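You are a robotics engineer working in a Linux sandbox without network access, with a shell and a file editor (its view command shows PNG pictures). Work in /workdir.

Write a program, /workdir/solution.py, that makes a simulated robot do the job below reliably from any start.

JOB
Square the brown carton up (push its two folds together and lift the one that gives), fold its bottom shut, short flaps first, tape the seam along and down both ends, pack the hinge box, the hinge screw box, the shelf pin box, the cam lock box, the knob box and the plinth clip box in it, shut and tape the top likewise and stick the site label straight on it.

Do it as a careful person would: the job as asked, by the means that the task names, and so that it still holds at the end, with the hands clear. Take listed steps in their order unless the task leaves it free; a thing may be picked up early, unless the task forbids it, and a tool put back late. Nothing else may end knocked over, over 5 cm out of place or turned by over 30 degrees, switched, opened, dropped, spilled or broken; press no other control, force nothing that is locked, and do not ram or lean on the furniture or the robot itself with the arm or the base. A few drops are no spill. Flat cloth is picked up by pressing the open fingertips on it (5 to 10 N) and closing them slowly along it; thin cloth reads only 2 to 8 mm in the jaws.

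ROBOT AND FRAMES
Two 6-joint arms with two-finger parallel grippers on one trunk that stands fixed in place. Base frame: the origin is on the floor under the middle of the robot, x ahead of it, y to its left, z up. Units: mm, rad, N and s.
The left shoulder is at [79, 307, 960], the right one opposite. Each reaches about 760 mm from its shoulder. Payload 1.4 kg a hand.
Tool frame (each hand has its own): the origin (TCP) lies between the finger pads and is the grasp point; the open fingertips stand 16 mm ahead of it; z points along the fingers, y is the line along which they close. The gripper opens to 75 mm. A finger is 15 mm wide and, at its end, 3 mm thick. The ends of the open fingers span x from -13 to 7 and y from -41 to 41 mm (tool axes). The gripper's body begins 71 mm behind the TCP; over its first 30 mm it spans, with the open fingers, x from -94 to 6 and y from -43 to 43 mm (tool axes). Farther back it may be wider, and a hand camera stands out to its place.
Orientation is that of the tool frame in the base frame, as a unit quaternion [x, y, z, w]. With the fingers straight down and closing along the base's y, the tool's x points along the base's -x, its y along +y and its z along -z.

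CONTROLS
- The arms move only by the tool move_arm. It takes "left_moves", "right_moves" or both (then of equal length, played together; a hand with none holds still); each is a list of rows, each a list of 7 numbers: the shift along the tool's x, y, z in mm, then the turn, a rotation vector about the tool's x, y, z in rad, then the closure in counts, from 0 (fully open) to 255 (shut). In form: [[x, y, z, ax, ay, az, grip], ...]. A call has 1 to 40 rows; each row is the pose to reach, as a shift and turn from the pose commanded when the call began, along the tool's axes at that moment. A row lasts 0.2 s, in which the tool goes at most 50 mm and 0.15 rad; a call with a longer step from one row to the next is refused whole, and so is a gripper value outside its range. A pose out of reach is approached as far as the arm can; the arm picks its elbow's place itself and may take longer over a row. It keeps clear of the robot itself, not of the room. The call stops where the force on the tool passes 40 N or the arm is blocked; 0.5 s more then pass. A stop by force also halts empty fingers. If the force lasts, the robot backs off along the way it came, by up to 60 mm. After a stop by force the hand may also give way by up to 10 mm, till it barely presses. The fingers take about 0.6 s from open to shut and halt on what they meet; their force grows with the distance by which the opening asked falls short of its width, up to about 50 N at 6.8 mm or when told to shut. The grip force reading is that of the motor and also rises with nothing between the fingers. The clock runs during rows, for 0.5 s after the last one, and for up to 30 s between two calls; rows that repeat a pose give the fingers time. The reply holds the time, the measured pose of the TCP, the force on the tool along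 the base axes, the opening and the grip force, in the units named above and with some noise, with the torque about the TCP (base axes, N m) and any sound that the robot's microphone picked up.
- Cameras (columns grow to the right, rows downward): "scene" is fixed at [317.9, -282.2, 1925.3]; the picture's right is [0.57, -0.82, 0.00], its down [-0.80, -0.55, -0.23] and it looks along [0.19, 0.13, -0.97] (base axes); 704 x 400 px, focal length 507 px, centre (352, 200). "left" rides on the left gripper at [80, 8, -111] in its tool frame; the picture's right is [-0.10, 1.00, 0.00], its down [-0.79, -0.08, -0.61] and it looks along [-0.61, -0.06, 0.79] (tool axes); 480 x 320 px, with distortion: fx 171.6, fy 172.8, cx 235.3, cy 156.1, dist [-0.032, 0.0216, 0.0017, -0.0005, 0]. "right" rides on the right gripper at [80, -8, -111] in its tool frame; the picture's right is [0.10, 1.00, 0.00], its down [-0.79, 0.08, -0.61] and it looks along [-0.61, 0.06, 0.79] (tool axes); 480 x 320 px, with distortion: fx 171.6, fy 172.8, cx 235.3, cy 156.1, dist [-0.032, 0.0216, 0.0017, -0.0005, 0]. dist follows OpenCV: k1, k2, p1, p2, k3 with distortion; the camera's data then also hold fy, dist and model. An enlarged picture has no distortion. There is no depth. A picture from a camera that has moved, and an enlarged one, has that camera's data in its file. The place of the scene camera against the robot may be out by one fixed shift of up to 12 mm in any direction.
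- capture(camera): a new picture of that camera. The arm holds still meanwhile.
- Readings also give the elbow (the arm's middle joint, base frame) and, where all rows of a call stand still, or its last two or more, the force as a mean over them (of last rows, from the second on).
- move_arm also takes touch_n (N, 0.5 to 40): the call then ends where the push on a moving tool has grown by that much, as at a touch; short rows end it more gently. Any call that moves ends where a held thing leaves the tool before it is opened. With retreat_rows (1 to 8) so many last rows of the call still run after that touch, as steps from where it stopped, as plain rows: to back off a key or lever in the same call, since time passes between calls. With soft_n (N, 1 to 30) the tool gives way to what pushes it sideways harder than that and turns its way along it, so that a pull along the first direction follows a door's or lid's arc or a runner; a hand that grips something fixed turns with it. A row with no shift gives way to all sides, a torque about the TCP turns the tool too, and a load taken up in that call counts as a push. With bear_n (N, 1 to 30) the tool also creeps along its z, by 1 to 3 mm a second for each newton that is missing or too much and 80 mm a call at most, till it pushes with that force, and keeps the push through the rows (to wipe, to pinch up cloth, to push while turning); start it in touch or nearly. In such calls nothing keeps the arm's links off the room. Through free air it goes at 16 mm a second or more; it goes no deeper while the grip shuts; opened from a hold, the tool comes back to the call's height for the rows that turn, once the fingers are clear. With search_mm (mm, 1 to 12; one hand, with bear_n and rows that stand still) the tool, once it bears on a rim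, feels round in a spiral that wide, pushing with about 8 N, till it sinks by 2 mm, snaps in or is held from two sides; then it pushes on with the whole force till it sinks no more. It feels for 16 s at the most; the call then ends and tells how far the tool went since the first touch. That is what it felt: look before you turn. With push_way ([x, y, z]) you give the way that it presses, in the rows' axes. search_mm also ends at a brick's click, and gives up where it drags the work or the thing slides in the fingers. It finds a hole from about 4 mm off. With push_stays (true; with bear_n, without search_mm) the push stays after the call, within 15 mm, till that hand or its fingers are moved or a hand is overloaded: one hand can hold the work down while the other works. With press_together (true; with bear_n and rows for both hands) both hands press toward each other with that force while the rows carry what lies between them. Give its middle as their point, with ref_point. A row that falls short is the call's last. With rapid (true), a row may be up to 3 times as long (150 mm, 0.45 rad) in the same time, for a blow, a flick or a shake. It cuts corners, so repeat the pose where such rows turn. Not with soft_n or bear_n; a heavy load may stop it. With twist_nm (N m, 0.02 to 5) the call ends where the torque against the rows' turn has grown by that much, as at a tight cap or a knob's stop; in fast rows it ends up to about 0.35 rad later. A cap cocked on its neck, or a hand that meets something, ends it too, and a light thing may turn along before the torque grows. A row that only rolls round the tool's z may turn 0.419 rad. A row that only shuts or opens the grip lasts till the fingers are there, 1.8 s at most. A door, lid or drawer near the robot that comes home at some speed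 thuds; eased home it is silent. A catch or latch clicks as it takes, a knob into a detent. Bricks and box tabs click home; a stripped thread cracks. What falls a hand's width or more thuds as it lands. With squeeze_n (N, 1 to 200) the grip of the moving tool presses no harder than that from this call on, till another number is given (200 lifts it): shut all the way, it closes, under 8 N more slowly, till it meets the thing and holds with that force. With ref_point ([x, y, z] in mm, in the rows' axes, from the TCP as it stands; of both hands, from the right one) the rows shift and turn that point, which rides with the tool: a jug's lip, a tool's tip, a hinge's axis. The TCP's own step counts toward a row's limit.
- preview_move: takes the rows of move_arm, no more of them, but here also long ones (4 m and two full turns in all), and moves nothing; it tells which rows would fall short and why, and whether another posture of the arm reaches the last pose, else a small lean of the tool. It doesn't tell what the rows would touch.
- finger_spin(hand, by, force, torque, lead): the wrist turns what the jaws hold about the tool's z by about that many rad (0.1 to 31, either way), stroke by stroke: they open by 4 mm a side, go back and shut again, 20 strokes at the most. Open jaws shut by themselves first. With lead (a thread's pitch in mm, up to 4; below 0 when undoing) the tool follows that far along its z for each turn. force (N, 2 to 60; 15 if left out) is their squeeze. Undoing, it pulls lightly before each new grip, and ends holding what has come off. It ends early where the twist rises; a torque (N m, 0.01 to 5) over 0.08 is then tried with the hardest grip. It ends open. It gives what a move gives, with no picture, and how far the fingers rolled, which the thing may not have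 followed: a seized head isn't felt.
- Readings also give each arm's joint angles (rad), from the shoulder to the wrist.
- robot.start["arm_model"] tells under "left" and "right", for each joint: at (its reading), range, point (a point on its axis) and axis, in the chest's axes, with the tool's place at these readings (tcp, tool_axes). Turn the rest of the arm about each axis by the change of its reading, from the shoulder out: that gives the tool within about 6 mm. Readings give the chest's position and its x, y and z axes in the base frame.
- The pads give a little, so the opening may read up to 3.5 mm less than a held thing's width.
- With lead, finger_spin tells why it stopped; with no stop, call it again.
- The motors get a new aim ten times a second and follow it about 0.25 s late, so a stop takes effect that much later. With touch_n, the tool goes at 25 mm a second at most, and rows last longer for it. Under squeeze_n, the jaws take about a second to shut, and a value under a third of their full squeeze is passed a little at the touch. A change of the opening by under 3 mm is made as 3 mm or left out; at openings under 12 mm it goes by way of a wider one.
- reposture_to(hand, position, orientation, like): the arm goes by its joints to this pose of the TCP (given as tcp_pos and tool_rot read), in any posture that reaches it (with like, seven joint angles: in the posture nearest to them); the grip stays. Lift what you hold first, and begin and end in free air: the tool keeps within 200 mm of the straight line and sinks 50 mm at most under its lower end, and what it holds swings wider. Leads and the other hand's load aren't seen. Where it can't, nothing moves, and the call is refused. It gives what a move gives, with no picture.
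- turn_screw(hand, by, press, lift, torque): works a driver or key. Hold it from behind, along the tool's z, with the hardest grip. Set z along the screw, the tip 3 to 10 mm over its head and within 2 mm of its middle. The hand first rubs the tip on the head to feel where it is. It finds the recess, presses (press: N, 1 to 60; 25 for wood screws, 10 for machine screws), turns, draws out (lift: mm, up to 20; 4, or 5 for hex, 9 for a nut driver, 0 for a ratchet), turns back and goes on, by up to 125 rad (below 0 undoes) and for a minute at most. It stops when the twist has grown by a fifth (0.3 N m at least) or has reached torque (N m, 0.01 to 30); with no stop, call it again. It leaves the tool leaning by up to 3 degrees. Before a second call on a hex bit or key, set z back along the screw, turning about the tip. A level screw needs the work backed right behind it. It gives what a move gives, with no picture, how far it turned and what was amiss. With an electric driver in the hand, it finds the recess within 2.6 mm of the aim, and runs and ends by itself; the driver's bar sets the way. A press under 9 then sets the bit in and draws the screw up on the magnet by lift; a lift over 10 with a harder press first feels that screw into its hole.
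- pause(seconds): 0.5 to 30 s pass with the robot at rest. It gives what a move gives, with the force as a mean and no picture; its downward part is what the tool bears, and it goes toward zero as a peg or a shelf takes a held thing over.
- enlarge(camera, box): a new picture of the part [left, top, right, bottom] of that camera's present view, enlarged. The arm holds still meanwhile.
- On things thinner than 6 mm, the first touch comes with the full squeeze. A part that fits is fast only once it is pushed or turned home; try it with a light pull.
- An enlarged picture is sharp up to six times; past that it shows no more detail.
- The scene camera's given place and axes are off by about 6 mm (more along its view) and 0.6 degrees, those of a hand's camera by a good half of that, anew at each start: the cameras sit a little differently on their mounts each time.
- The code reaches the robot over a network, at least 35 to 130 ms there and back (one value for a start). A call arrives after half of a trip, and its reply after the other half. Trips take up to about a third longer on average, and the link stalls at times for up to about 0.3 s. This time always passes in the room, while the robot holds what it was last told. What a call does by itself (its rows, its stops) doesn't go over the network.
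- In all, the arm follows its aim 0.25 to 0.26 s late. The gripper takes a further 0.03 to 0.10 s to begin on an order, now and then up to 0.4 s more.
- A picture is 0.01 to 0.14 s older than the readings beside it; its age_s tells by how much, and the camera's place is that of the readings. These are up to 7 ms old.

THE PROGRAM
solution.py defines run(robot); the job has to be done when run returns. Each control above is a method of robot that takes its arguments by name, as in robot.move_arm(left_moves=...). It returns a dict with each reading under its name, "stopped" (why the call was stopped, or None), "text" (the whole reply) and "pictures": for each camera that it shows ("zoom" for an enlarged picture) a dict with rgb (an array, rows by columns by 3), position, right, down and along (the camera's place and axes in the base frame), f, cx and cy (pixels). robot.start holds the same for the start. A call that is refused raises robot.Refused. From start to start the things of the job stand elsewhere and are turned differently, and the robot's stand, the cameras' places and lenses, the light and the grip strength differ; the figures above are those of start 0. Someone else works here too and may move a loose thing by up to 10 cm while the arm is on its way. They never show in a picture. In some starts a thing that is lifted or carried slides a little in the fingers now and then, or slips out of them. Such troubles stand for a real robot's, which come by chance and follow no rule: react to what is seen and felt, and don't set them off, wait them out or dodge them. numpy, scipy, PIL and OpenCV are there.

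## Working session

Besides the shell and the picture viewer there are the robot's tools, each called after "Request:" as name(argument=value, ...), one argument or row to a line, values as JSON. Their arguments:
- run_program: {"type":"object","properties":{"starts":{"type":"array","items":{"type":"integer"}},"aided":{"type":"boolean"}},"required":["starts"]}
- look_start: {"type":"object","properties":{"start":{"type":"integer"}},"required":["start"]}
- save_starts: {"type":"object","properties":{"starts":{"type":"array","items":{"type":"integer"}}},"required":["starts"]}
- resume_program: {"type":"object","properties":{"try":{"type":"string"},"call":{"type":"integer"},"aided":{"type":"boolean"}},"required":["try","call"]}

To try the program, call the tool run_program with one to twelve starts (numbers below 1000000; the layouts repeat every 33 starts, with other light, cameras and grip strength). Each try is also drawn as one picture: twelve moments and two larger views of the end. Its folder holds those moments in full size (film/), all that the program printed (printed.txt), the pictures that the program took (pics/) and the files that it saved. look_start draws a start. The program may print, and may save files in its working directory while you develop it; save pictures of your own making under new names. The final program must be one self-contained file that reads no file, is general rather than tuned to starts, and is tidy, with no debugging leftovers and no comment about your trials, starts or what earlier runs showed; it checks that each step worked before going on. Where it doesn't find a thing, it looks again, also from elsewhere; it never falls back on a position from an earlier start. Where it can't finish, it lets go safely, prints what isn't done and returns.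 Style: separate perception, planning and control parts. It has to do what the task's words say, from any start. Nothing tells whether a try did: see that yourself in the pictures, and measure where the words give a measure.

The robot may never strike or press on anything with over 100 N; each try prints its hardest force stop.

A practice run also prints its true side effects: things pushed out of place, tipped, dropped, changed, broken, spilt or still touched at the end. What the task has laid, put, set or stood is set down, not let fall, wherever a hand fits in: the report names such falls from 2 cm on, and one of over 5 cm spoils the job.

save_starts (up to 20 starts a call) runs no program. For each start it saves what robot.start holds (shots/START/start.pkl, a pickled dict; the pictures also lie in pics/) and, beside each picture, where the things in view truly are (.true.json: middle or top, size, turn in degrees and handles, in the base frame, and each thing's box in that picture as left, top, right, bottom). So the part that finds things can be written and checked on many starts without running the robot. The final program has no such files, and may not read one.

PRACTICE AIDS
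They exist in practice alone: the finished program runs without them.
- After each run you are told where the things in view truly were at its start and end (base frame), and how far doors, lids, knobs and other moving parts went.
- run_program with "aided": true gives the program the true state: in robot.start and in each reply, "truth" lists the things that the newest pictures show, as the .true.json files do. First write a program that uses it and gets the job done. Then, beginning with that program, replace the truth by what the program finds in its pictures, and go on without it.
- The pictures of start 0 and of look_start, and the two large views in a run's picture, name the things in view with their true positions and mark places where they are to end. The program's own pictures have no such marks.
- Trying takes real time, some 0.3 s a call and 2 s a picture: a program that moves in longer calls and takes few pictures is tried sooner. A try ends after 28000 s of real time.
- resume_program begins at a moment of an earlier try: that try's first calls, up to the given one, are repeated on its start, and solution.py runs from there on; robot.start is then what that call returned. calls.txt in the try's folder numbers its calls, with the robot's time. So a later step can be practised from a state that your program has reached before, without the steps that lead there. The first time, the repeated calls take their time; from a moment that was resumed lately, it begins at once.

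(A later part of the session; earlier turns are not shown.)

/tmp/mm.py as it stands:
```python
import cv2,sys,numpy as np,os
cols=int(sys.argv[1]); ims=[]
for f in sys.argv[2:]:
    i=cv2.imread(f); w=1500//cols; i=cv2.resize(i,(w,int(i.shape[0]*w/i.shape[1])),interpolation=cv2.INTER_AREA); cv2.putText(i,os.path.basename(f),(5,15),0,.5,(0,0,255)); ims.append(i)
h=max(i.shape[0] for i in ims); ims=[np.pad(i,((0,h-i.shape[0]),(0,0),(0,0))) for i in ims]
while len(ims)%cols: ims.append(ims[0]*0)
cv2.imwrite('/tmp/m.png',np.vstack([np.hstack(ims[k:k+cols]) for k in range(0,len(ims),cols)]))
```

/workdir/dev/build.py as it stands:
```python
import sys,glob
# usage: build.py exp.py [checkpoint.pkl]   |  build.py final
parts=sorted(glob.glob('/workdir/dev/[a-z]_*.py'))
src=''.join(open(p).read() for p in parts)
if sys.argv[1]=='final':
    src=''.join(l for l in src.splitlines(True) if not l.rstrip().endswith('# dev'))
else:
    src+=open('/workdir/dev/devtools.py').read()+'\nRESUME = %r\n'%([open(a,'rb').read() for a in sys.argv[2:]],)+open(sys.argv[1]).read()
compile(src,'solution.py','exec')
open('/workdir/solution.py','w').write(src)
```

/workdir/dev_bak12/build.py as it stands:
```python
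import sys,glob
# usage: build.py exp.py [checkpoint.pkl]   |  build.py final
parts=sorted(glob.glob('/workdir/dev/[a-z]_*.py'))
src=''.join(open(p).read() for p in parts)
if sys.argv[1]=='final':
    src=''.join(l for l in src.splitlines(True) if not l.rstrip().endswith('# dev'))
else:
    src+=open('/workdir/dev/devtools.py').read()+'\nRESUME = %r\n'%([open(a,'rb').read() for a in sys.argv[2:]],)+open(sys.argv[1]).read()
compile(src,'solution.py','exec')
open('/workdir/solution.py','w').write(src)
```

View /tmp/m.png

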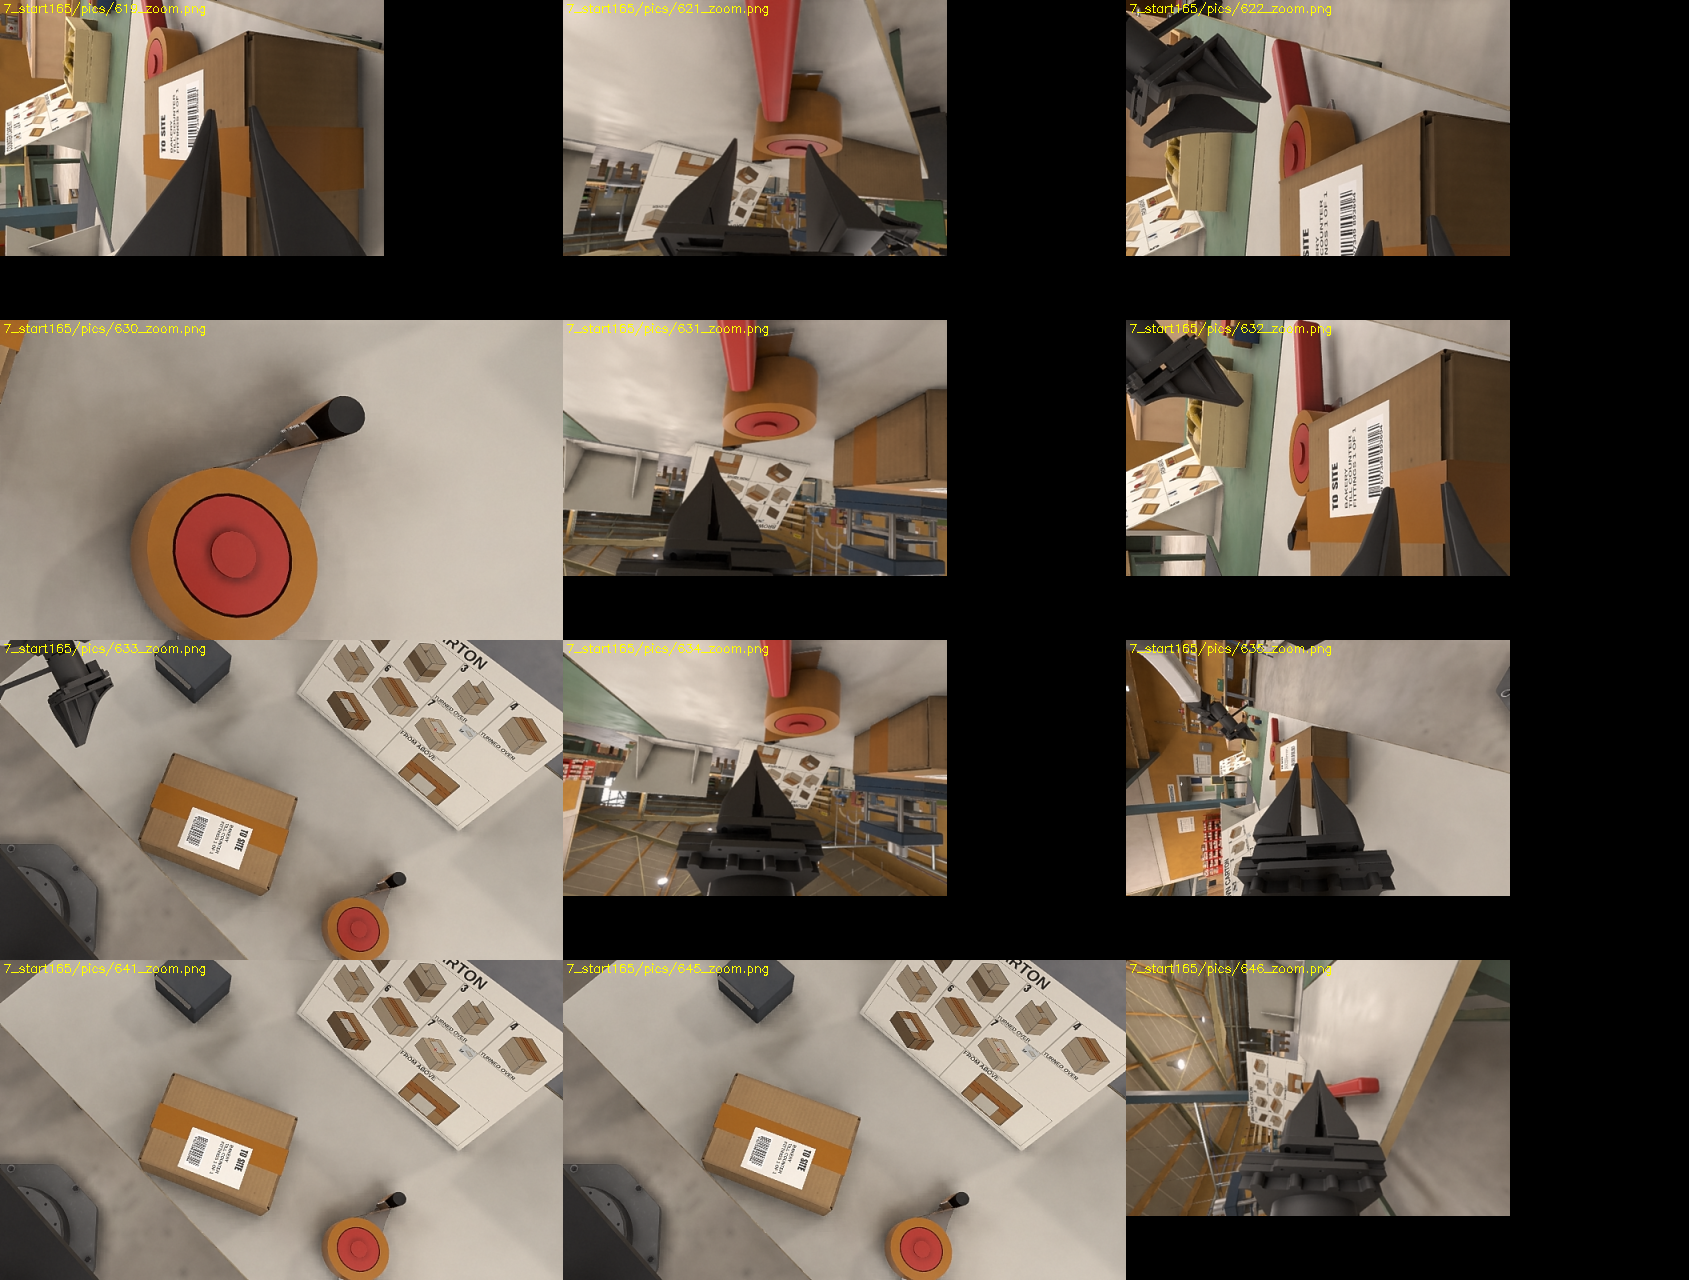

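```bash
cd /workdir/dev; python3 build.py exp/s.py; cat devtools.py | head -120
```

```text
# ---------------- development aids (not part of the final program) ----------------
import traceback, pickle, json, time, sys, io, zlib
np.set_printoptions(precision=1, suppress=True, linewidth=170)
_LOG = ['']; DRY = False; STRICT = False; _G = globals()
def log(*a):
    _LOG.append(' '.join(f'{x:.2f}' if isinstance(x, float) else str(x) for x in a))
    with open('log.txt', 'w') as f: f.write('\n'.join(_LOG) + '\n')
def I(v): return ','.join(str(int(round(x))) for x in v)

class Spy:
    def __init__(self, robot, n0=0):
        self._r = robot; self.n = n0; self.Refused = robot.Refused; self.start = robot.start
        self.truth = {t['name']: t for t in robot.start.get('truth', [])}; self.fresh = list(self.truth); self.clock = 0
    def __getattr__(self, name):
        f = getattr(self._r, name)
        def call(**k):
            r = f(**k); self.n += 1
            self.clock = r.get('clock', self.clock)
            if r.get('truth'):
                self.truth.update({t['name']: t for t in r['truth']}); self.fresh = [t['name'] for t in r['truth']]
            extra = [l for l in r['text'].split('\n') if not l.startswith(('clock', 'left_', 'right_', 'chest', 'taken', 'left joints', 'right joints', 'stops so far'))]
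            if extra and name not in ('enlarge',): log('   !!', self.n, ' | '.join(extra).replace('; the commanded pose is now the measured one','').replace(', approached as far as the arm can',''))
            if r.get('stopped') and STRICT: raise RuntimeError(r['stopped'])
            return r
        return call

class _P(pickle.Pickler):
    def persistent_id(self, o):
        if isinstance(o, type) and _G.get(o.__name__) is o and o.__name__ != 'Rotation': return o.__name__
        if isinstance(o, Spy): return 'ROBOT'
def dumps(o):
    b = io.BytesIO(); _P(b).dump(o); return zlib.compress(b.getvalue(), 3)
def loads(b, robot=None):
    class U(pickle.Unpickler):
        def persistent_load(self, k): return robot if k == 'ROBOT' else _G[k]
    return U(io.BytesIO(zlib.decompress(b))).load()

def checkpoint(job, name):
    job.rig.note(job.rig.robot.pause(seconds=0.5))
    for v in job.eyes.wide.values(): v.rgb = None
    with open(f'cp_{name}.pkl', 'wb') as f: f.write(dumps((job.rig.robot.n, job)))
    log('== checkpoint', name, 'call', job.rig.robot.n, f't{job.rig.robot.clock:.0f}')

def begin(robot):
    spy = Spy(robot)
    if not RESUME: job = Job(spy)
    else:
        spy.n, job = min((loads(b, spy) for b in RESUME), key=lambda c: sum(math.dist(h.read.p, robot.start[s + '_tcp_pos']) for s, h in c[1].rig.hands.items())); job.equip(); job.planner.rated = {}; vars(job.world.carton).setdefault('sealed', False); [vars(h).setdefault('thing', None) for h in job.rig.hands.values()]; job.world.boxes.sort(key=lambda b: [k[0] for k in Box.KINDS].index(b.name))
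    _G['JOB'] = job
    return job

def st(tag, sides=SIDES):
    rig = JOB.rig
    log(f'[{rig.robot.n}] {tag}', *[f'| {s[0]} tip {I(h.at @ TIP)} lag {I(h.at.p - h.aim.p)} push {I(h.push())} g{h.gap:.1f}' for s, h in rig.hands.items() if s in sides])

def zoom(centre, radius, camera='scene'):
    v = JOB.eyes.whole(camera); c = np.array(centre, float)
    return JOB.eyes.view(camera, [c + v.pose.R[:, 1] * radius, c - v.pose.R[:, 1] * radius])

def carton_truth():
    r = JOB.rig.robot; T = r.truth; out = []
    for n in sorted(r.fresh):
        t = T[n]
        if n == 'brown carton': out.append(f"carton {I(t['centre'])} yaw {t['yaw']} tilt {t['tilt']}")
        elif 'carton' in n and 'now' in t and (abs(t['now']) > 1.5): out.append(''.join(w[0] for w in n.split()[2:]) + f" {t['now']:.0f}")
    if out: log('    truth:', ', '.join(out))

def why(P, m, *touched, balls=None):
    arm = P.arms[m.side]; w = P.world; worst = (9, '')
    groups = {'table': w.blocks()[:1], 'stand': list(STAND), **{t.name[:6]: t.blocks() for t in w.things() if t.name not in [x.name for x in touched]}}
    for k, s in enumerate(m.outline()):
        r = arm.room(s.pose); q = arm.joints(s.pose)
        worst = min(worst, (r / 12 / DEG, f'step{k} joints {None if q is None else I(q / DEG)}'))
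        if q is None: continue
        worst = min(worst, (arm.room(arm.aim(s, m.load())) / 6 / DEG, f'step{k} aim'))
        B = arm_balls(arm, q, np.vstack([hand_balls(s.opening), m.load().balls])); want = wanted_gaps(B)
        for n, b in groups.items():
            g = Obstacles(b).gaps(B); i = np.argmin(g / want); worst = min(worst, (g[i] / want[i], f'step{k} ball{i} {n} {g[i]:.0f}mm'))
        if balls is not None:
            g = Obstacles(STAND[:1], balls).gaps(B); i = np.argmin(g / want); worst = min(worst, (g[i] / want[i] + 1e-6, f'step{k} ball{i} balls {g[i]:.0f}mm'))
    return worst[1]
def dm(m): return type(m).__name__ + '(' + ' '.join(f'{getattr(m, k, None)}' for k in m.choices) + f') {m.ease:.2f}'

PEEK = True; SAVE = True
def peek(centre=None, radius=230):
    if PEEK and not DRY and JOB.world.carton.place:
        c = JOB.world.carton; v = zoom(c.place.p + (0, 0, 100) if centre is None else centre, radius); carton_truth()
        cv2.imwrite(f'peek_{JOB.rig.robot.n:04d}.jpg', v.rgb[..., ::-1])
def overlay(v,things=(),scale=1.0,hid=True):
    im=v.rgb[...,::-1].copy()
    if hid: im[v.hidden>0.5]=(im[v.hidden>0.5]*0.7+np.array([70,0,70])).clip(0,255)
    for t in things:
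        if t.place:
            for s in t.solids():
                p=v.project(t.place@s)
                if np.abs(p).max()<5000: cv2.polylines(im,[cv2.convexHull((p*8).round().astype(np.int32))],True,(0,255,0),1,cv2.LINE_AA,3)
    return cv2.resize(im,None,fx=scale,fy=scale,interpolation=cv2.INTER_AREA)
def seen(t, was, views, last, fits):
    extra = f' spread {t.spread / DEG:.0f} flaps {I(t.flaps / DEG)}' if isinstance(t, Carton) else ''
    text = f'  saw {t.name} by {"".join(v.camera[0] for v in views)} {last} ' + (f'at {I(t.place.p[:2])}/{t.place.yaw / DEG:.0f} moved {I(t.place.p[:2] - was.p[:2])}/{(t.place.yaw - was.yaw) / DEG:.1f}{extra}' if fits else 'FAILED')
    if 'JOB' not in _G: return print(text)
    n = JOB.rig.robot.n; log(f'[{n}]' + text)
    if SAVE:
        cv2.imwrite(f'saw_{n:04d}.jpg', np.hstack([overlay(v, [t], 320 / v.size[1]) for v in views]))
        slim = [copy.copy(v) for v in views]
        for v in slim: vars(v).pop('tone', None)
        open(f'saw_{n:04d}.pkl', 'wb').write(dumps((t.supposed(place=was), slim)))
FIRST = None; LAST = 99
def dev_step(job, k, step):
    if k < (getattr(job, 'at_step', 0) if FIRST is None else FIRST) or k > LAST + 1: return False
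    if k > getattr(job, 'at_step', 0): job.at_step = k; checkpoint(job, f'{k:02d}'); _LOG[-1] += ' -> ' + step.__name__
    return k <= LAST
```

Request:
run_program(
  starts=[165,166],
  aided=true,
)

```text
start 165: the program ran to its end; ended at 995 s after 641 calls; force stops 0; side effects: none; picture: runs/138_start165/film.png
truly, at the start (base frame, mm): hinge box middle [407.0, 112.0, 758.0], turned -112.0 degrees; brown carton inside top [500.0, -270.0, 828.0], turned -90.0 degrees; hinge screw box middle [386.0, -28.0, 756.0], turned 164.0 degrees; shelf pin box middle [461.0, -96.0, 754.0], turned -159.0 degrees; cam lock box middle [628.0, 78.0, 757.0], turned -86.0 degrees; knob box middle [531.0, 67.0, 759.0], turned -2.0 degrees; plinth clip box middle [542.0, -88.0, 757.0], turned -89.0 degrees; site label middle [665.0, -25.0, 815.0], turned -90.0 degrees; brown carton left bottom flap middle [455.0, -235.0, 749.0], turned to 0.0 degrees (shut 90.0, open 0.0); brown carton front bottom flap middle [451.0, -270.0, 742.0], turned to 0.0 degrees (shut 90.0, open 0.0); brown carton back bottom flap middle [451.0, -440.0, 752.0], turned to 0.0 degrees (shut 90.0, open 0.0); brown carton left wall middle [545.0, -235.0, 749.0], turned to 2.0 degrees (shut 90.0, open 0.0); brown carton back wall middle [545.0, -440.0, 752.0], turned to 178.0 degrees (shut 90.0, open 0.0); brown carton left top flap middle [635.0, -235.0, 749.0], turned to 0.0 degrees (shut 90.0, open 0.0); brown carton front top flap middle [639.0, -270.0, 742.0], turned to 0.0 degrees (shut 90.0, open 0.0); brown carton back top flap middle [639.0, -440.0, 752.0], turned to 0.0 degrees (shut 90.0, open 0.0)
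truly, at the end (base frame, mm): hinge box middle [476.0, -379.0, 765.0], turned -155.0 degrees; hinge screw box middle [539.0, -360.0, 763.0], turned 25.0 degrees; shelf pin box middle [449.0, -311.0, 759.0], turned -153.0 degrees; cam lock box middle [503.0, -291.0, 762.0], turned -153.0 degrees; knob box middle [449.0, -327.0, 799.0], turned -155.0 degrees; plinth clip box middle [509.0, -308.0, 797.0], turned -153.0 degrees; site label middle [445.0, -323.0, 845.0], turned -156.0 degrees
truly, parts that move: brown carton left bottom flap turns from 90 (shut) to 0 (open) degrees: 0 at the start, 0 to 163.3 on the way, 89.7 at the end; brown carton front bottom flap turns from 90 (shut) to 0 (open) degrees: 0 at the start, -1.3 to 90.3 on the way, 90 at the end; brown carton back bottom flap turns from 90 (shut) to 0 (open) degrees: 0 at the start, -1.8 to 90.3 on the way, 90 at the end; brown carton left wall turns from 90 (shut) to 0 (open) degrees: 2 at the start, 2 to 135 on the way, 89.5 at the end; brown carton back wall turns from 90 (shut) to 0 (open) degrees: 178 at the start, 45 to 178 on the way, 90.5 at the end; brown carton left top flap turns from 90 (shut) to 0 (open) degrees: 0 at the start, -1.4 to 161.5 on the way, 89.9 at the end; brown carton front top flap turns from 90 (shut) to 0 (open) degrees: 0 at the start, -1.8 to 90.3 on the way, 90.2 at the end; brown carton back top flap turns from 90 (shut) to 0 (open) degrees: 0 at the start, 0 to 90.3 on the way, 90.2 at the end
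Trying again, since stopped in row 6 (right hand): the held thing left the tool; the commanded pose is now the measured one.
Trying again, since stopped in row 6 (left hand): the held thing left the tool; the commanded pose is now the measured one.
The carton is packed, taped and labelled.

start 166: the program ran to its end; ended at 1195 s after 768 calls; force stops 0; side effects: none; picture: runs/138_start166/film.png
truly, at the start (base frame, mm): brown carton middle [385.0, -95.0, 742.0], turned -93.0 degrees; hinge box middle [336.0, 270.0, 758.0], turned -89.0 degrees; brown carton inside top [340.0, -92.0, 828.0], turned -93.0 degrees; hinge screw box middle [264.0, 112.0, 756.0], turned 108.0 degrees; shelf pin box middle [404.0, 91.0, 754.0], turned -110.0 degrees; cam lock box middle [299.0, 385.0, 757.0], turned -45.0 degrees; knob box middle [438.0, 189.0, 759.0], turned 79.0 degrees; plinth clip box middle [453.0, 321.0, 757.0], turned -178.0 degrees; site label middle [574.0, 140.0, 815.0], turned -70.0 degrees; brown carton left bottom flap middle [297.0, -55.0, 749.0], turned to 0.0 degrees (shut 90.0, open 0.0); brown carton front bottom flap middle [291.0, -90.0, 742.0], turned to 0.0 degrees (shut 90.0, open 0.0); brown carton left wall middle [387.0, -60.0, 749.0], turned to 2.0 degrees (shut 90.0, open 0.0); brown carton left top flap middle [476.0, -64.0, 749.0], turned to 0.0 degrees (shut 90.0, open 0.0); brown carton front top flap middle [479.0, -100.0, 742.0], turned to 0.0 degrees (shut 90.0, open 0.0); brown carton back bottom flap middle [282.0, -260.0, 752.0], turned to 0.0 degrees (shut 90.0, open 0.0); brown carton back wall middle [376.0, -264.0, 752.0], turned to 178.0 degrees (shut 90.0, open 0.0)
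truly, at the end (base frame, mm): brown carton middle [591.0, -245.0, 792.0], turned -70.0 degrees; hinge box middle [505.0, -353.0, 765.0], turned -160.0 degrees; brown carton inside top [509.0, -274.0, 748.0], turned -70.0 degrees; hinge screw box middle [568.0, -336.0, 763.0], turned 21.0 degrees; shelf pin box middle [479.0, -278.0, 759.0], turned 21.0 degrees; cam lock box middle [535.0, -265.0, 762.0], turned -159.0 degrees; knob box middle [481.0, -297.0, 799.0], turned 20.0 degrees; plinth clip box middle [543.0, -283.0, 797.0], turned 21.0 degrees; site label middle [477.0, -293.0, 845.0], turned -164.0 degrees
truly, parts that move: brown carton left bottom flap turns from 90 (shut) to 0 (open) degrees: 0 at the start, 0 to 160.5 on the way, 89.7 at the end; brown carton front bottom flap turns from 90 (shut) to 0 (open) degrees: 0 at the start, -1.3 to 90.3 on the way, 90 at the end; brown carton left wall turns from 90 (shut) to 0 (open) degrees: 2 at the start, 2 to 135 on the way, 89.4 at the end; brown carton left top flap turns from 90 (shut) to 0 (open) degrees: 0 at the start, -32.8 to 161.5 on the way, 90 at the end; brown carton front top flap turns from 90 (shut) to 0 (open) degrees: 0 at the start, 0 to 90.3 on the way, 90.2 at the end; brown carton back bottom flap turns from 90 (shut) to 0 (open) degrees: 0 at the start, -1.5 to 90.3 on the way, 90 at the end; brown carton back wall turns from 90 (shut) to 0 (open) degrees: 178 at the start, 45 to 178 on the way, 90.6 at the end; brown carton right bottom flap turns from 90 (shut) to 0 (open) degrees: -0 at the start, -0 to 166.7 on the way, 89.7 at the end
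Trying again, since the carton did not lie down.
Trying again, since the carton did not lie down.
Trying again, since the carton is not where it was.
Trying again, since the fingers missed the flap.
The carton is packed, taped and labelled.
```

```bash
cd /workdir; f=runs/138_start166/log.txt; head -8 $f | cut -c1-400; awk '/checkpoint 10/,/checkpoint 13/' $f | cut -c1-200; awk '/checkpoint 19/,/checkpoint 21/' $f | cut -c1-220
```

```text
[62]  saw hinge box by slslr [0.44, 0.89] at 324,273/2 moved 2,3/1.5
[62]  saw hinge screw box by sslls [0.46, 0.87] at 254,114/18 moved -1,1/3.2
[62]  saw shelf pin box by slsll [0.46, 0.89] at 394,94/160 moved 0,4/-4.7
[62]  saw cam lock box by slsrr [0.43, 0.82] at 287,390/48 moved -4,-2/-11.9
[62]  saw knob box by lssll [0.43, 0.8] at 427,193/169 moved 19,4/94.2
[62]  saw plinth clip box by sllll [0.5, 0.86] at 441,325/92 moved 2,5/1.5
== checkpoint 01 call 63 t102 -> square
== checkpoint 10 call 280 t454 -> lay_down
plan LayDown(70 70 42) 1.00 LayDown(40 60 42) 1.00
[286]  saw carton by srl [0.34, 0.76] at 444,-282/22 moved 3,-1/-1.0 spread 90 flaps 87,86,89,90
[289] hang | l tip 391,-132,1004 lag 0,24,-26 push 1,-6,1 g75.0 | r tip 409,-324,1004 lag 10,-25,-10 push 0,6,0 g75.0
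    truth: carton 377,-235,988 yaw -84.0 tilt 161, fbf 90, lbf 90, lw 89, rbf 90, rw 89
[293]  saw carton by s [0.09, 1.0, np.float64(3.0)] at 501,-220/4 moved 1,-1/-0.7 spread 90 flaps 0,1,0,0
[293]  saw carton by s [0.03, 0.32, np.float64(29.9)] at 458,-281/4 moved 14,1/-17.6 spread 90 flaps 87,86,89,90
[294]  saw carton by s [0.1, 0.96, np.float64(2.9)] at 492,-290/-85 moved -9,-72/-90.4 spread 90 flaps 0,0,-5,0
[294]  saw carton by s [0.08, 1.0] at 453,-223/4 moved 10,60/-17.8 spread 89 flaps 87,86,89,90
    truth: carton 507,-220,915 yaw -86.0 tilt 180, fbf 90, lbf 90, lw 89, rbf 90, rw 89
TROUBLE 294 the carton did not lie down
    truth: carton 507,-220,915 yaw -86.0 tilt 180, fbf 90, lbf 90, lw 89, rbf 90, rw 89
[299]  saw carton by s [0.07, 1.0] at 453,-223/4 moved 0,0/0.0 spread 89 flaps 87,86,89,90
plan LayDown(70 70 42) 1.00 LayDown(70 60 42) 1.00
[304]  saw carton by srl [0.34, 0.46] at 456,-226/5 moved 2,-3/0.4 spread 89 flaps 87,86,88,90
[307]  saw carton by srl [0.34, 0.39] at 456,-226/5 moved 3,-3/0.4 spread 90 flaps 87,87,89,90
[313]  saw carton by srl [0.31, 0.63] at 455,-224/4 moved 2,-2/0.1 spread 89 flaps 87,85,89,89
[319] hang | l tip 389,-154,1025 lag -1,3,-6 push 0,-1,0 g74.8 | r tip 397,-298,1013 lag -1,0,-2 push 0,0,0 g74.8
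    truth: carton 616,-207,792 yaw -76.0 tilt 90, bw 91, lw 89, rw 89
[323]  saw carton by s [0.06, 0.43, np.float64(4.1)] at 530,-225/13 moved 29,-7/7.8 spread 91 flaps 0,1,0,0
[323]  saw carton by s [0.02, 0.32, np.float64(7.6)] at 478,-237/13 moved 23,-13/8.7 spread 89 flaps 87,85,89,89
[324]  saw carton by s [0.07, 0.95, np.float64(2.9)] at 585,-284/-76 moved 84,-65/-81.0 spread 91 flaps 0,1,-2,0
[324]  saw carton by s [0.06, 0.95] at 536,-223/13 moved 81,1/8.6 spread 91 flaps 87,85,89,89
[330]  saw carton by srl [0.38, 0.55] at 584,-240/15 moved 83,-22/9.8 spread 89 flaps 0,-1,1,0
[330]  saw carton by srl [0.35, 0.79] at 538,-251/15 moved 83,-27/10.5 spread 91 flaps 86,84,89,88
    truth: carton 627,-232,792 yaw -76.0 tilt 90, bw 91, ltf -14, lw 89, rtf -8, rw 89
TROUBLE 330 the carton did not lie down
    truth: carton 627,-232,792 yaw -76.0 tilt 90, bw 91, ltf -14, lw 89, rtf -8, rw 89
[337]  saw carton by srl [0.37, 0.72] at 538,-251/14 moved 0,0/-0.8 spread 90 flaps 86,83,87,87
plan LayDown(70 70 42) 1.00 LayDown(50 60 42) 1.00
[343]  saw carton by srl [0.32, 0.76] at 539,-251/15 moved 1,0/0.6 spread 92 flaps 87,86,91,90
[346] hang | l tip 393,-159,1029 lag 2,-1,-2 push -1,1,1 g74.8 | r tip 398,-298,1015 lag 0,-1,0 push 0,0,0 g74.8
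    truth: carton 618,-208,792 yaw -82.0 tilt 90, bw 91, lw 89, rtf 2, rw 89
[352]  saw carton by srl [0.28, 0.38] at 617,-216/9 moved 117,2/4.0 spread 87 flaps -5,1,1,-3
[352]  saw carton by srl [0.28, 0.56] at 537,-215/11 moved -2,36/-4.0 spread 91 flaps 87,87,94,94
[355]  saw carton by srl [0.34, 0.4] at 618,-216/9 moved 117,2/4.1 spread 86 flaps -5,0,3,-3
[355]  saw carton by srl [0.31, 0.58] at 537,-215/11 moved -2,36/-3.6 spread 90 flaps 87,87,94,95
[360]  saw carton by srl [0.31, 0.41] at 559,-254/33 moved 59,-36/28.5 spread 86 flaps -9,8,3,-9
[360]  saw carton by srl [0.28, 0.47] at 517,-275/33 moved -22,-24/18.2 spread 83 flaps 87,87,91,89
[365]  saw carton by srl [0.37, 0.55] at 549,-256/34 moved 49,-38/28.5 spread 85 flaps 0,7,11,-10
[365]  saw carton by srl [0.32, 0.57] at 517,-276/33 moved -22,-25/18.2 spread 83 flaps 87,87,91,90
    truth: carton 589,-223,792 yaw -58.0 tilt 90, bw 91, lbf 90, ltf -10, lw 89, rtf -12
== checkpoint 11 call 366 t578 -> stand_up
plan StandUp(30 70 90) 1.00
[371]  saw carton by srl [0.35, 0.5] at 558,-249/34 moved 8,7/0.2 spread 85 flaps -4,2,-2,-10
[374]  saw carton by srl [0.35, 0.43] at 551,-251/34 moved 1,5/0.9 spread 83 flaps 5,3,6,-11
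[379]  saw carton by srl [0.34, 0.48] at 561,-270/37 moved 12,-14/3.2 spread 85 flaps -4,6,7,-8
TROUBLE 379 the carton is not where it was
    truth: carton 597,-243,792 yaw -58.0 tilt 90, bbf 90, bw 91, lbf 90, ltf -10, lw 89
[386]  saw carton by srl [0.38, 0.47] at 563,-269/36 moved 2,1/-1.2 spread 84 flaps -4,4,3,-14
[389]  saw carton by srl [0.38, 0.46] at 563,-269/36 moved 2,1/-1.1 spread 84 flaps -4,4,3,-14
plan StandUp(30 70 90) 1.00
[394]  saw carton by srl [0.33, 0.53] at 566,-269/33 moved 3,0/-2.5 spread 85 flaps -6,1,-2,-15
[397]  saw carton by srl [0.33, 0.46] at 566,-270/33 moved 3,-1/-2.3 spread 85 flaps -4,0,-2,-14
TROUBLE 401 the fingers missed the flap
    truth: carton 650,-211,792 yaw -75.0 tilt 90, bbf 90, bw 91, ltf -10, rbf 90, rtf -12, rw 89
[408]  saw carton by srl [0.29, 0.42] at 608,-223/15 moved 42,46/-17.9 spread 87 flaps 1,-1,0,-14
[408]  saw carton by srl [0.22, 0.13] at 658,-187/44 moved -18,21/10.6 spread 81 flaps -7,4,2,-14
[411]  saw carton by srl [0.36, 0.35] at 607,-223/17 moved 40,47/-16.8 spread 88 flaps 1,0,0,-16
[411]  saw carton by srl [0.34, 0.81] at 560,-233/16 moved -115,-25/-17.7 spread 92 flaps -10,-10,4,0
== checkpoint 12 call 412 t624 -> straighten
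plan Drag(60) 0.68
[416]  saw carton by srl [0.37, 0.9] at 559,-232/15 moved 0,1/-0.5 spread 92 flaps -10,-12,3,0
[424]  saw carton by srl [0.38, 0.92] at 503,-269/21 moved 3,1/-0.4 spread 92 flaps -10,-11,1,0
    truth: carton 590,-240,792 yaw -69.0 tilt 90, bbf 90, bw 91, ltf -10, lw 89, rtf -12
== checkpoint 13 call 425 t640 -> pack
== checkpoint 19 call 717 t1094 -> stick
plan LabelGrasp(15) 1.00
[721]  saw site label by sl [0.61, 0.72] at 563,144/20 moved -1,0/-0.2
[724] lifted | l tip 529,124,917 lag 1,1,-4 push -1,0,1 g0.2
plan LabelLaying(25) 1.00
[727]  saw carton by sl [0.24, 0.74] at 502,-274/20 moved 1,-2/-3.6 spread 91 flaps 90,88,88,90
[728]  saw site label by s [0.36, 1.0] at 479,-305/-66 moved 5,0/4.0
[729] laid | l tip 453,-256,867 lag 1,-1,4 push 0,-1,0 g0.2
    truth: carton 592,-246,792 yaw -70.0 tilt 90, btf 90, bw 91, ftf 90, lbf 90, ltf 90, lw 89
== checkpoint 20 call 732 t1118 -> smooth
[734]  saw site label by sl [0.67, 0.9] at 471,-289/-73 moved 4,-3/-3.3
plan Dab(80 90) 1.00
[740]  saw carton by srl [0.28, 0.84] at 503,-272/20 moved 1,2/-0.1 spread 91 flaps 90,88,87,89
[749]  saw carton by srl [0.24, 0.79] at 504,-275/20 moved 1,-3/0.0 spread 91 flaps 90,88,88,89
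[752]  saw site label by srl [0.53, 0.98] at 471,-293/-74 moved 0,-3/-0.6
   label -36,-6,2 3.81 {'name': 'site label', 'centre': [477.0, -293.0, 845.0], 'size': [76.0, 114.0, 0.0], 'yaw': -164.0, 'tilt': 0, 'foot_top_z': [844.0, 845.0]}
== checkpoint 21 call 753 t1172 -> return_gun
```

```bash
cd /workdir/dev; cat g_moves.py | sed -n 1,330p
```

```text
# ======================================================================================
# Planning: the manoeuvres (their angles are in degrees)
# ======================================================================================

def sin(degrees):
    return math.sin(degrees * DEG)


def cos(degrees):
    return math.cos(degrees * DEG)


def tilted(point, axis, degrees):
    return Pose(point, turn(axis, degrees * DEG))


class Manoeuvre:
    """The steps of one hand in a frame. Its choices, each listed best first, are made to suit the room."""

    side, choices = "right", {}

    def __init__(self, frame, **given):
        self.frame, self.ease = frame, 0.0
        vars(self).update(given)

    def varied(self, **changes):
        return type(self)(**{**vars(self), **changes})

    def step(self, pose, opening, force=NO_FORCE, part=TIP):
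        return Step(self.frame @ pose, opening, self.frame.R @ force, part)

    def load(self):
        return Load()

    def outline(self):
        """Enough of its steps to judge the room that it needs; the first is where it begins."""
        raise NotImplementedError

    def reaches(self):
        """More steps that have to be within reach."""
        return []

    def aptness(self):
        """Below 1 if its choices don't go well together, below 0 if they can't work."""
        return 1.0

    def balls(self, arm):
        """Balls that cover the arm all through its outline."""
        load = self.load().balls
        return np.vstack([arm_balls(arm, arm.joints(step.pose), np.vstack([hand_balls(step.opening), load]))
                          for step in self.outline()])

    def suited(self, arms, obstacles):
        """The same manoeuvre with its open choices made and its ease rated."""
        free = {name: values for name, values in self.choices.items() if name not in vars(self)}

        def variant(ranks):
            return self.varied(**{name: free[name][rank] for name, rank in zip(free, ranks)})

        def ease_of(ranks):
            trial = variant(ranks)
            arm = arms[trial.side]
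            return min(ease(arm, trial.outline(), obstacles, trial.load()), trial.aptness(),
                       *(arm.room(step.pose) / (12 * DEG) for step in trial.reaches()))

        options = itertools.product(*(range(len(values)) for values in free.values()))
        best, found = choose(options, ease_of, lambda ranks: 0.06 * sum(ranks))
        return variant(best).varied(ease=found)


class Glance(Manoeuvre):
    """A hand's camera looks at the origin of the frame from that hand's side of the table."""

    choices = dict(distance=(400, 480, 320, 560), slope=(40, 28, 52, 18), bearing=(65, 45, 85, 25, 105),
                   roll=(90, 0, 180))

    def outline(self):
        bearing = -self.bearing if self.side == "left" else self.bearing
        camera = facing((0, 0, 0), bearing, self.slope, self.roll).stepped((0, 0, -self.distance))
        return [self.step(camera @ self.camera.inv(), OPEN)]


class Slide(Manoeuvre):
    """A fingertip on the flat carton that takes it to a goal, together with one of the other hand."""

    choices = dict(pitch=(80, 70, 60, 52), lean=(10, 20), along=(0, -40, -80), heading=(0, -30, -60))

    def spot(self, sign):
        return vec(self.along, 160 * sign, 10)

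    def at(self, share, up, down=0.0, drag=0.0):
        sign = 1 if self.side == "left" else -1
        frame = self.frame.toward(self.goal, share)
        pose = facing(self.spot(sign) + EZ * up, self.heading, self.pitch, 0, -self.lean * sign, TIP_CORNER)
        way = self.goal @ pose.p - self.frame @ pose.p
        return Step(frame @ pose, SHUT, way * drag / (1 + np.linalg.norm(way)) - EZ * down, TIP_CORNER)

    def aptness(self):
        """The fingertip only grips while the fingers point down by more than 45 degrees."""
        return (math.asin(-self.at(0, 0).pose.R[2, 2]) / DEG - 45) / 5

    def outline(self):
        return [self.at(0, 50), self.at(0, 0, 6), self.at(0.5, 0), self.at(1, 0, 6), self.at(1, 50)]


class Nudge(Slide):
    """One fingertip alone does the same with a box, from behind its middle so that it doesn't tip."""

    choices, trust = dict(pitch=(80, 65, 50), lean=(0, 25, -25), heading=(0, -35, 35, -70, 70)), 0.3

    def spot(self, sign):
        way = self.frame.inv() @ self.goal.p
        return EZ * self.box.height - 6 * way / np.linalg.norm(way)


class Anchor(Manoeuvre):
    """The shut left hand on the table beside the left fold; later it shifts the carton and leans clear of it."""

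    side, choices = "left", dict(pitch=(85, 75, 65, 55), lean=(22, 32, 42))

    def at(self, out, up, push=0.0, down=0.0, shifted=0.0, clear=0.0):
        clear = max(clear, np.interp(self.spread, (70, 100), (0, 1)))
        point = (self.along, 125 + out - self.shift * shifted, up)
        pose = facing(point, 0, self.pitch, 0, -self.lean - (45 - self.lean) * clear, TIP_CORNER)
        return self.step(pose, SHUT, vec(0, -push, -down), TIP_CORNER)

    def landing(self):
        return [self.at(5, 10), self.at(4, 4), self.at(0, 3), self.at(0, 0, down=8)]

    def shifting(self):
        return [self.at(0, 0, 2, 2), self.at(-2, 12, 3), self.at(-2, 12, 3, 0, 0.8, 0.3), self.at(-2, 12, 3, 0, 1, 1),
                self.at(0, 0, 2, 5, 1, 1)]

    def leaving(self):
        return [self.at(out, up, shifted=1, clear=1) for out, up in ((0, 0), (8, 20), (60, 75), (150, 130))]

    def outline(self):
        return [self.at(10, 50), self.at(5, 8), self.at(0, 8, shifted=1, clear=1), *self.leaving()[1:]]

    def reaches(self):
        return self.landing() + self.shifting()


class Fork(Manoeuvre):
    """The open right hand on the right fold: one pad pushes it, and the other finger keeps the top wall down."""

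    choices = dict(pitch=(88, 80, 72, 64, 56))
    LEAN = 14.0
    PAD_END = vec(7, -OPEN / 2, 16)
    drop = FULL_DROP = OPEN * sin(LEAN)

    @staticmethod
    def force(spread):
        """Sideways and upward: the push toward the other fold that bends the walls at this angle."""
        torque = np.interp(spread, (30, 45), (560, 450))
        return vec(240 + 170 * cos(spread), -170 * sin(spread)) * torque / (170 * 240 * sin(spread))

    def at(self, y, z, push=0.0, lift=0.0):
        pose = facing((self.along - 7, y, z), 0, self.pitch, 0, self.LEAN, self.PAD_END)
        return self.step(pose, OPEN, vec(0, push, lift), self.PAD_END)

    def on(self, spread, effort=1.0, shifted=0.0, off=0.0, down=0.0):
        push, lift = self.force(spread) * effort
        y = -123 - 170 * cos(spread) + self.drop * min(sin(self.LEAN), cos(spread) / sin(spread)) - self.shift * shifted
        return self.at(y - min(off, 15), 6 + 170 * sin(spread) - self.drop + off, push, lift - down)

    def seated(self, tool, spread):
        """The same manoeuvre for a fingertip that has come to sit this far below the fold."""
        height = (self.frame.inv() @ tool @ self.PAD_END)[2]
        return self.varied(drop=np.clip(6 + 170 * sin(spread) - height, 0, self.FULL_DROP))

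    def entry(self):
        if self.spread < Carton.STILL_FLAT / DEG:
            return [self.at(-306, 60), self.at(-306, 8)]
        return [self.on(self.spread, 0, off=off) for off in (50, 8)]

    def outline(self):
        return [*self.entry(), self.on(max(self.spread, 45)), self.on(75), self.on(75, shifted=1),
                self.on(145, shifted=1), self.on(85, 0, 1, 50)]


class StandUp(Manoeuvre):
    """Hooks the lying carton's upper flap, pinches it, carries the carton to a goal and tips it onto its far end.

    The frame and the goal lie on the edge that it tips over.
    """

    choices = dict(hook=(30, 35, 40, 45), hang=(80, 75, 70, 65), roll=(90, -90))

    def at(self, share, tilt, pitch, opening, slack=0.0, up=0.0, back=0.0):
        edge = self.frame.toward(self.goal, share).moved(EZ * up)
        flap_end = edge @ tilted((0, 0, 0), EY, tilt) @ tilted((-self.length, 0, 174), EY, pitch - tilt)
        return Step(flap_end @ facing((22 - back, 0, slack), 0, 0, self.roll), opening)

    def entry(self):
        return [self.at(0, 0, self.hook, 70, slack, back=back) for slack, back in ((-8, 28), (22, 0))]

    def raised(self):
        """The tilt at which the flap is pinched: well before the carton would topple by itself."""
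        return min(self.hook, self.length / 6.6)

    def hooking(self):
        return [self.at(0, self.raised() * share, self.hook, opening, slack)
                for share, opening, slack in ((0.33, 56, 24), (0.66, 42, 18), (1, 26, 10))]

    def pinch(self):
        return self.at(0, self.raised(), self.hook, SHUT)

    def carrying(self):
        tilts = {share: self.hook + (self.hang - self.hook) * share for share in (0.1, 0.25, 0.5, 0.75, 1)}
        return [self.at(share, tilt, tilt, SHUT, up=16) for share, tilt in tilts.items()]

    def tipping(self):
        rows = *[(self.hang, SHUT)] * 3, *[(self.hang, 24)] * 4, (82, 36), (85, 50)
        return [self.at(1, tilt, self.hang, opening) for tilt, opening in rows]

    def leaving(self):
        return self.at(1, 85, self.hang, 50, back=60)

    def outline(self):
        return [*self.entry(), self.pinch(), *self.carrying()[2::2], self.tipping()[-1], self.leaving()]

    def balls(self, arm):
        """The other hand has to keep clear of the carton's ends too."""
        ends = [step.pose @ (x, 0, z) for step in self.outline() for x in (-100, 100) for z in (10, 100)]
        return np.vstack([super().balls(arm), balls_at(ends, 60)])


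class Drag(Manoeuvre):
    """The right hand pinches the upright near flap from above and draws the carton to a goal.

    Both frames lie on the crease.
    """

    choices, along, angle = dict(pitch=(90, 75, 60, 50)), 0.0, 0.0

    def at(self, share, back, opening):
        pose = tilted((0, 0, 0), EY, self.angle) @ facing((0, self.along, 64), -90, self.pitch, part=EZ * back)
        return Step(self.frame.toward(self.goal, share) @ pose, opening)

    def outline(self):
        return [self.at(0, 55, 45), self.at(0, 0, 45), self.at(1, 0, 45), self.at(1, 55, 45)]


class EndDrag(Drag):
    """The same with the left hand at the end of the flap, bent by any angle; the left flap has to be down."""

    side, choices, along = "left", dict(pitch=(5, 12, 20)), 103.0


class RightFlap(Manoeuvre):
    """The right hand pinches the right flap, bends it and pushes it down; the frame lies on its crease."""

    choices = dict(pitch=(75, 68, 61))
    REACH = 54.0

    def on(self, angle, lean, opening, reach=REACH, off=2.0, force=NO_FORCE):
        point = (-5, reach * sin(angle) - off * cos(angle), reach * cos(angle) + off * sin(angle))
        tip = vec(0, -max(opening, 4) / 2, 16)
        pose = facing(point, 0, self.pitch, 0, -lean, tip)
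        return self.step(pose, opening, force, pose.inv() @ (-5, 0, 0) if opening == SHUT else tip)

    def entry(self):
        """The fingers open the wider the more the flap leans, since its angle is then hard to see."""
        opening = min(OPEN, 50 + 2 * self.start)
        return [self.on(self.start, self.start, opening, reach, opening / 2) for reach in (108, self.REACH)]

    def pinch(self):
        return self.on(self.start, self.start, SHUT)

    def bending(self):
        rows = (10, 6), (25, 6), (40, 5), (52, 3)
        return [self.on(angle, angle, SHUT, force=-EZ * down) for angle, down in rows if angle > self.start]

    def pushing(self):
        rows = ((54, 52, 12, 2), (54, 52, 25, 3), (54, 52, 40, 4), (54, 52, 50, 5),
                (65, 30, 50, 7), (80, 10, 50, 8), (104, 0, 50, 8))
        return [self.on(angle, lean, opening, force=vec(0, 0.7 * cos(angle - 8), -sin(angle - 8)) * push)
                for angle, lean, opening, push in rows]

    def leaving(self):
        return [self.on(75, 0, 50), self.on(35, 0, 50, 75), self.on(20, 0, 50, 105)]

    def outline(self):
        return [*self.entry(), self.bending()[-1], self.pushing()[-1], *self.leaving()]


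class LeftFlap(Manoeuvre):
    """The left fingertips fold the left flap, then back its wall; the frame lies on its crease."""

    side, choices = "left", dict(pitch=(42, 35, 28, 21), heading=(-85, -75))
    FOLDING = ((-4, 65, 0, 0), (12, 63, 4, 1), (35, 57, 4.5, 2.5), (55, 42, 3.5, 4), (64, 20, 1.5, 5), (62, 0, 0, 6))

    def at(self, inward, up, push=0.0, down=0.0):
        pitch = np.interp(inward, (35, 60), (min(25, self.pitch), self.pitch))
        return self.step(facing((0, -inward, up), self.heading, pitch), SHUT, vec(0, -push, -down))

    def folding(self):
        """Rows of how far inward and up the fingertips are, and how hard they push inward and down."""
        return [*self.FOLDING, (60, 6 - 60 * sin(self.pitch - 6), -1, 6)]

    def backing(self):
        return [self.at(-30, -15), self.at(-5, -15)]

    def rising(self):
        return [self.at(-18, 0), self.at(-18, 65)]

    def leaving(self):
        return [self.at(60, 20), self.at(40, 50), self.at(-30, 50)]

    def outline(self):
        return [*self.backing(), *self.rising(), *(self.at(*row) for row in self.folding()[2:])]


class Straddle(Manoeuvre):
    """Astride a short wall, the right hand squeezes its flap so far in that it stays down.

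    The frame lies on the crease, and inward is the sign of the way along y into the carton.
    """

    choices = dict(pitch=(80, 73, 66, 59))
    # inward, up, opening, downward force
    SQUEEZING = ((40, 26, 70, 1), (44, 0, 70, 6), (38, -24, 66, 8),
                 (36, -26, 42, 8), (24, -28, 28, 7), (14, -28, 17, 5))
    LEAVING = ((25, -26, 40, 0), (38, -20, 70, 0), (40, 10, 70, 0), (36, 100, 70, 0))

    def at(self, inward, up, opening, down=0.0, push=0.0):
        tip = vec(0, self.inward * opening / 2, 16)
```

```bash
cd /workdir/dev; awk '/^class LayDown/,/^class [A-Z][a-zA-Z]*\(.*\):$/ {print}' g_moves.py | head -2; n=$(grep -n "^class LayDown" g_moves.py | cut -d: -f1); sed -n "$n,+45p" g_moves.py; n=$(grep -n "^class LabelGrasp" g_moves.py | cut -d: -f1); sed -n "$n,+60p" g_moves.py; n=$(grep -n "def laying_down" h_planner.py | cut -d: -f1); sed -n "$n,+32p" h_planner.py; cd ..; grep -h -A1 "\] hang" runs/1[1-3]*/log.txt | grep -v "^--" | paste - - | sed -E 's/.*l tip ([^ ]+) lag [^ ]+ push ([^ ]+).*r tip ([^ ]+) lag [^ ]+ push ([^ ]+).*carton ([^ ]+) yaw ([^ ]+) tilt ([0-9]+).*/\1 \3 c \5 \7/' | cut -c1-60 | paste - - - | column -t
```

```text
class LayDown(Manoeuvre):
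class LayDown(Manoeuvre):
    """A fingertip on an end wall: with one of the other hand it lifts the carton, lets it swing and lays it down.

    The frame and the goal lie on the far edge of the carton's foot.
    """

    choices = dict(pitch=(70, 60, 50, 40), last_pitch=(70, 60, 50, 40), lean=(42, 47))
    PIVOT = vec(-152, 0, 157)

    def at(self, share, tilt, height=None, off=0.0, push=0.0, lift=0.0):
        sign, frame = 1 if self.side == "left" else -1, self.frame.toward(self.goal, share)
        x, _, z = turn(EY, tilt * DEG) @ self.PIVOT
        pitch, corner = self.pitch + (self.last_pitch - self.pitch) * share, vec(7, sign * OPEN / 2, 16)
        pose = facing((x, (124 + off) * sign, height or z), 0, pitch, 0, -sign * self.lean, corner)
        return Step(frame @ pose, OPEN, frame.R @ (0, -sign * push, lift), corner)

    def lifting(self, push):
        return [self.at(*row, push=push, lift=0.6) for row in ((0.1, 15), (0.4, 25, 222), (0.7, 38, 230), (1, 52, 232))]

    def lowering(self, push):
        return [self.at(1, tilt, push=push) for tilt in (56, 70, 80, 90)] + [self.at(1, 90, push=push, lift=-1)]

    def outline(self):
        return [self.at(0, 0, off=35), self.at(0, 0, push=6), *self.lifting(6)[1::2], self.at(1, 90, push=6),
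                self.at(1, 90, off=40)]


class Grasp(Manoeuvre):
    """Takes a thing from its place, which is the frame, or sets it down there."""

    rise, squeeze = 70.0, 200.0

    def grasp(self):
        """The tool's pose in the frame of the thing's place."""
        raise NotImplementedError

    def at(self, up, opening):
        return Step((self.frame @ self.grasp()).moved(EZ * up), opening)

    def outline(self):
        return [self.at(up, self.opening) for up in (self.rise, 0)]


class GunCarry(Grasp):
    """By the handle from behind, to lay the gun down at a goal; if need be twisted, so that the gun turns to fit."""

class LabelGrasp(Grasp):
    """By the faces of the label's free end, which the fingers bend up by the pitch."""

    choices = dict(pitch=(15, 25, 35, 5, 45))
    opening, rise, squeeze = 26.0, 100.0, 25.0

    def pinching(self, shift):
        level = facing((0, 0, 0), self.twist, 0, self.roll, part=TIP_CORNER)
        return tilted(Label.PINCH + shift, EY, self.pitch) @ level

    def grasp(self):
        return self.pinching((0, 0, 0))

    def at(self, up, opening, back=0.0):
        return self.step(self.pinching((-back, 0, up + self.pitch / 4 * (opening == SHUT))), opening)

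    def outline(self):
        return [self.at(0, self.opening, 35), self.at(0, self.opening, 8), self.at(self.rise, SHUT)]


class LabelLaying(LabelGrasp):
    """Sets the far end of the hanging label on its place, which is the frame, and lowers the rest."""

    choices = dict(pitch=(25, 35, 45))

    def reach(self, slope, up=0.0):
        """Where the fingers are, from their place on the flat label, when the label rises to them at this slope."""
        length = Label.FREE_LENGTH - np.interp(slope, (10, 30), (3, 0))
        return vec(Label.FREE_LENGTH - length * cos(slope), 0, length * sin(slope) + up)

    def hover(self):
        return self.reach(Label.droop(self.pitch), 30)

    def lowering(self):
        slopes = np.linspace(Label.droop(self.pitch), 10, 5)
        return [self.step(self.pinching(self.reach(slope)), SHUT) for slope in slopes]

    def leaving(self):
        rows = (0, 0), (32, 0), (45, 30)
        return [self.step(self.pinching(self.reach(10, up) - EX * back), 12) for back, up in rows]

    def outline(self):
        return [self.step(self.pinching(self.hover()), SHUT), *self.leaving()]


class Dab(Manoeuvre):
    """The right fingertips press the label on, from its middle outward; the frame lies on the label."""

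    choices = dict(pitch=(80, 70, 60), roll=(90, -90))

    def at(self, across, along, up, force=0.0):
        return self.step(facing((across, along, up + 2), 0, self.pitch, self.roll, part=TIP), SHUT, -EZ * force)

    def dabs(self):
        spots = [(across, sign * along) for along in (7, 21, 35, 49) for sign in (1, -1) for across in (20, -20)]
        rows = (12, 0), (0, 7), (0, 7), (0, 7), (12, 0), (12, 0)
        return [self.at(*spot, up, force) for spot in spots for up, force in rows]

    def outline(self):
        return [self.at(0, 0, 45), *(self.at(across, along, 0, 7) for across in (20, -20) for along in (49, -49))]
    def laying_down(self):
        """For both hands, the manoeuvre that lays the carton down with its open end toward the robot."""
        world, carton = self.world, self.world.carton
        foot = carton.place.stepped((Carton.HALF_WIDTH, 0, 0))

        @functools.cache
        def suited(goal, side):
            return self.suit(LayDown(foot, goal=goal, side=side), carton)

        def ease_of(goal):
            laid = carton.laid_down(goal)
            from_edge = laid.corners()[:, 0].min() - world.edge
            found = min(1, self.room_round(laid.balls(), carton) / 40, (from_edge - 5) / 20)
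            for side in SIDES:
                found = found - 1 if found < 0 else min(found, suited(goal, side).ease)
            return found if found < 0 else min(found, self.standing_up(laid).ease)

        goals = self.places(range(290, 441, 25), range(-200, -291, -30), vec(5, 14) * DEG)
        best, _ = choose(goals, ease_of, lambda goal: math.dist(goal.p[:2], (365, -245)) / 400)
        return [suited(best, side) for side in SIDES]

    def taking_box(self, box, sides=("right",), kind=BoxGrasp, **given):
        """The best grasp for a box; none is good for one that would brush the label's free end on its way up."""
        def merit(grasp):
            return grasp.ease - (abs(grasp.pitch - 84) / 4 + abs(grasp.twist)) / 100

        options = [self.suit(kind(end, box=box, side=side, **given), box) for side in sides for end in box.ends()]
        best, rising = max(options, key=merit), box.load(box.place.moved(EZ * (Label.HEIGHT - box.height / 2)))
        gap = Obstacles(self.world.label.blocks()).gaps(rising.balls).min()
        return best.varied(ease=min(best.ease, np.interp(gap, (-20, 1, 6), (0.02, 0.15, 1))))

    def fetching(self, box, kind=BoxGrasp):
        """The grasps that bring a box into the right hand as its slot needs it: one, or by way of another place."""bash: column: command not found
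```

```bash
cd /workdir/runs/138_start166; ls | grep -E "_0(2[89]|3[0-3])" | grep jpg | tr '\n' ' '; python3 /tmp/mm.py 2 peek_0290.jpg peek_0295.jpg peek_0320.jpg peek_0331.jpg saw_0293.jpg saw_0299.jpg; cp /tmp/m.png /tmp/m1.png; python3 /tmp/mm.py 1 saw_0286.jpg saw_0304.jpg saw_0313.jpg
```

```text
peek_0290.jpg peek_0295.jpg peek_0320.jpg peek_0331.jpg saw_0286.jpg saw_0293.jpg saw_0294.jpg saw_0299.jpg saw_0304.jpg saw_0307.jpg saw_0313.jpg saw_0323.jpg saw_0324.jpg saw_0330.jpg saw_0337.jpg 
```

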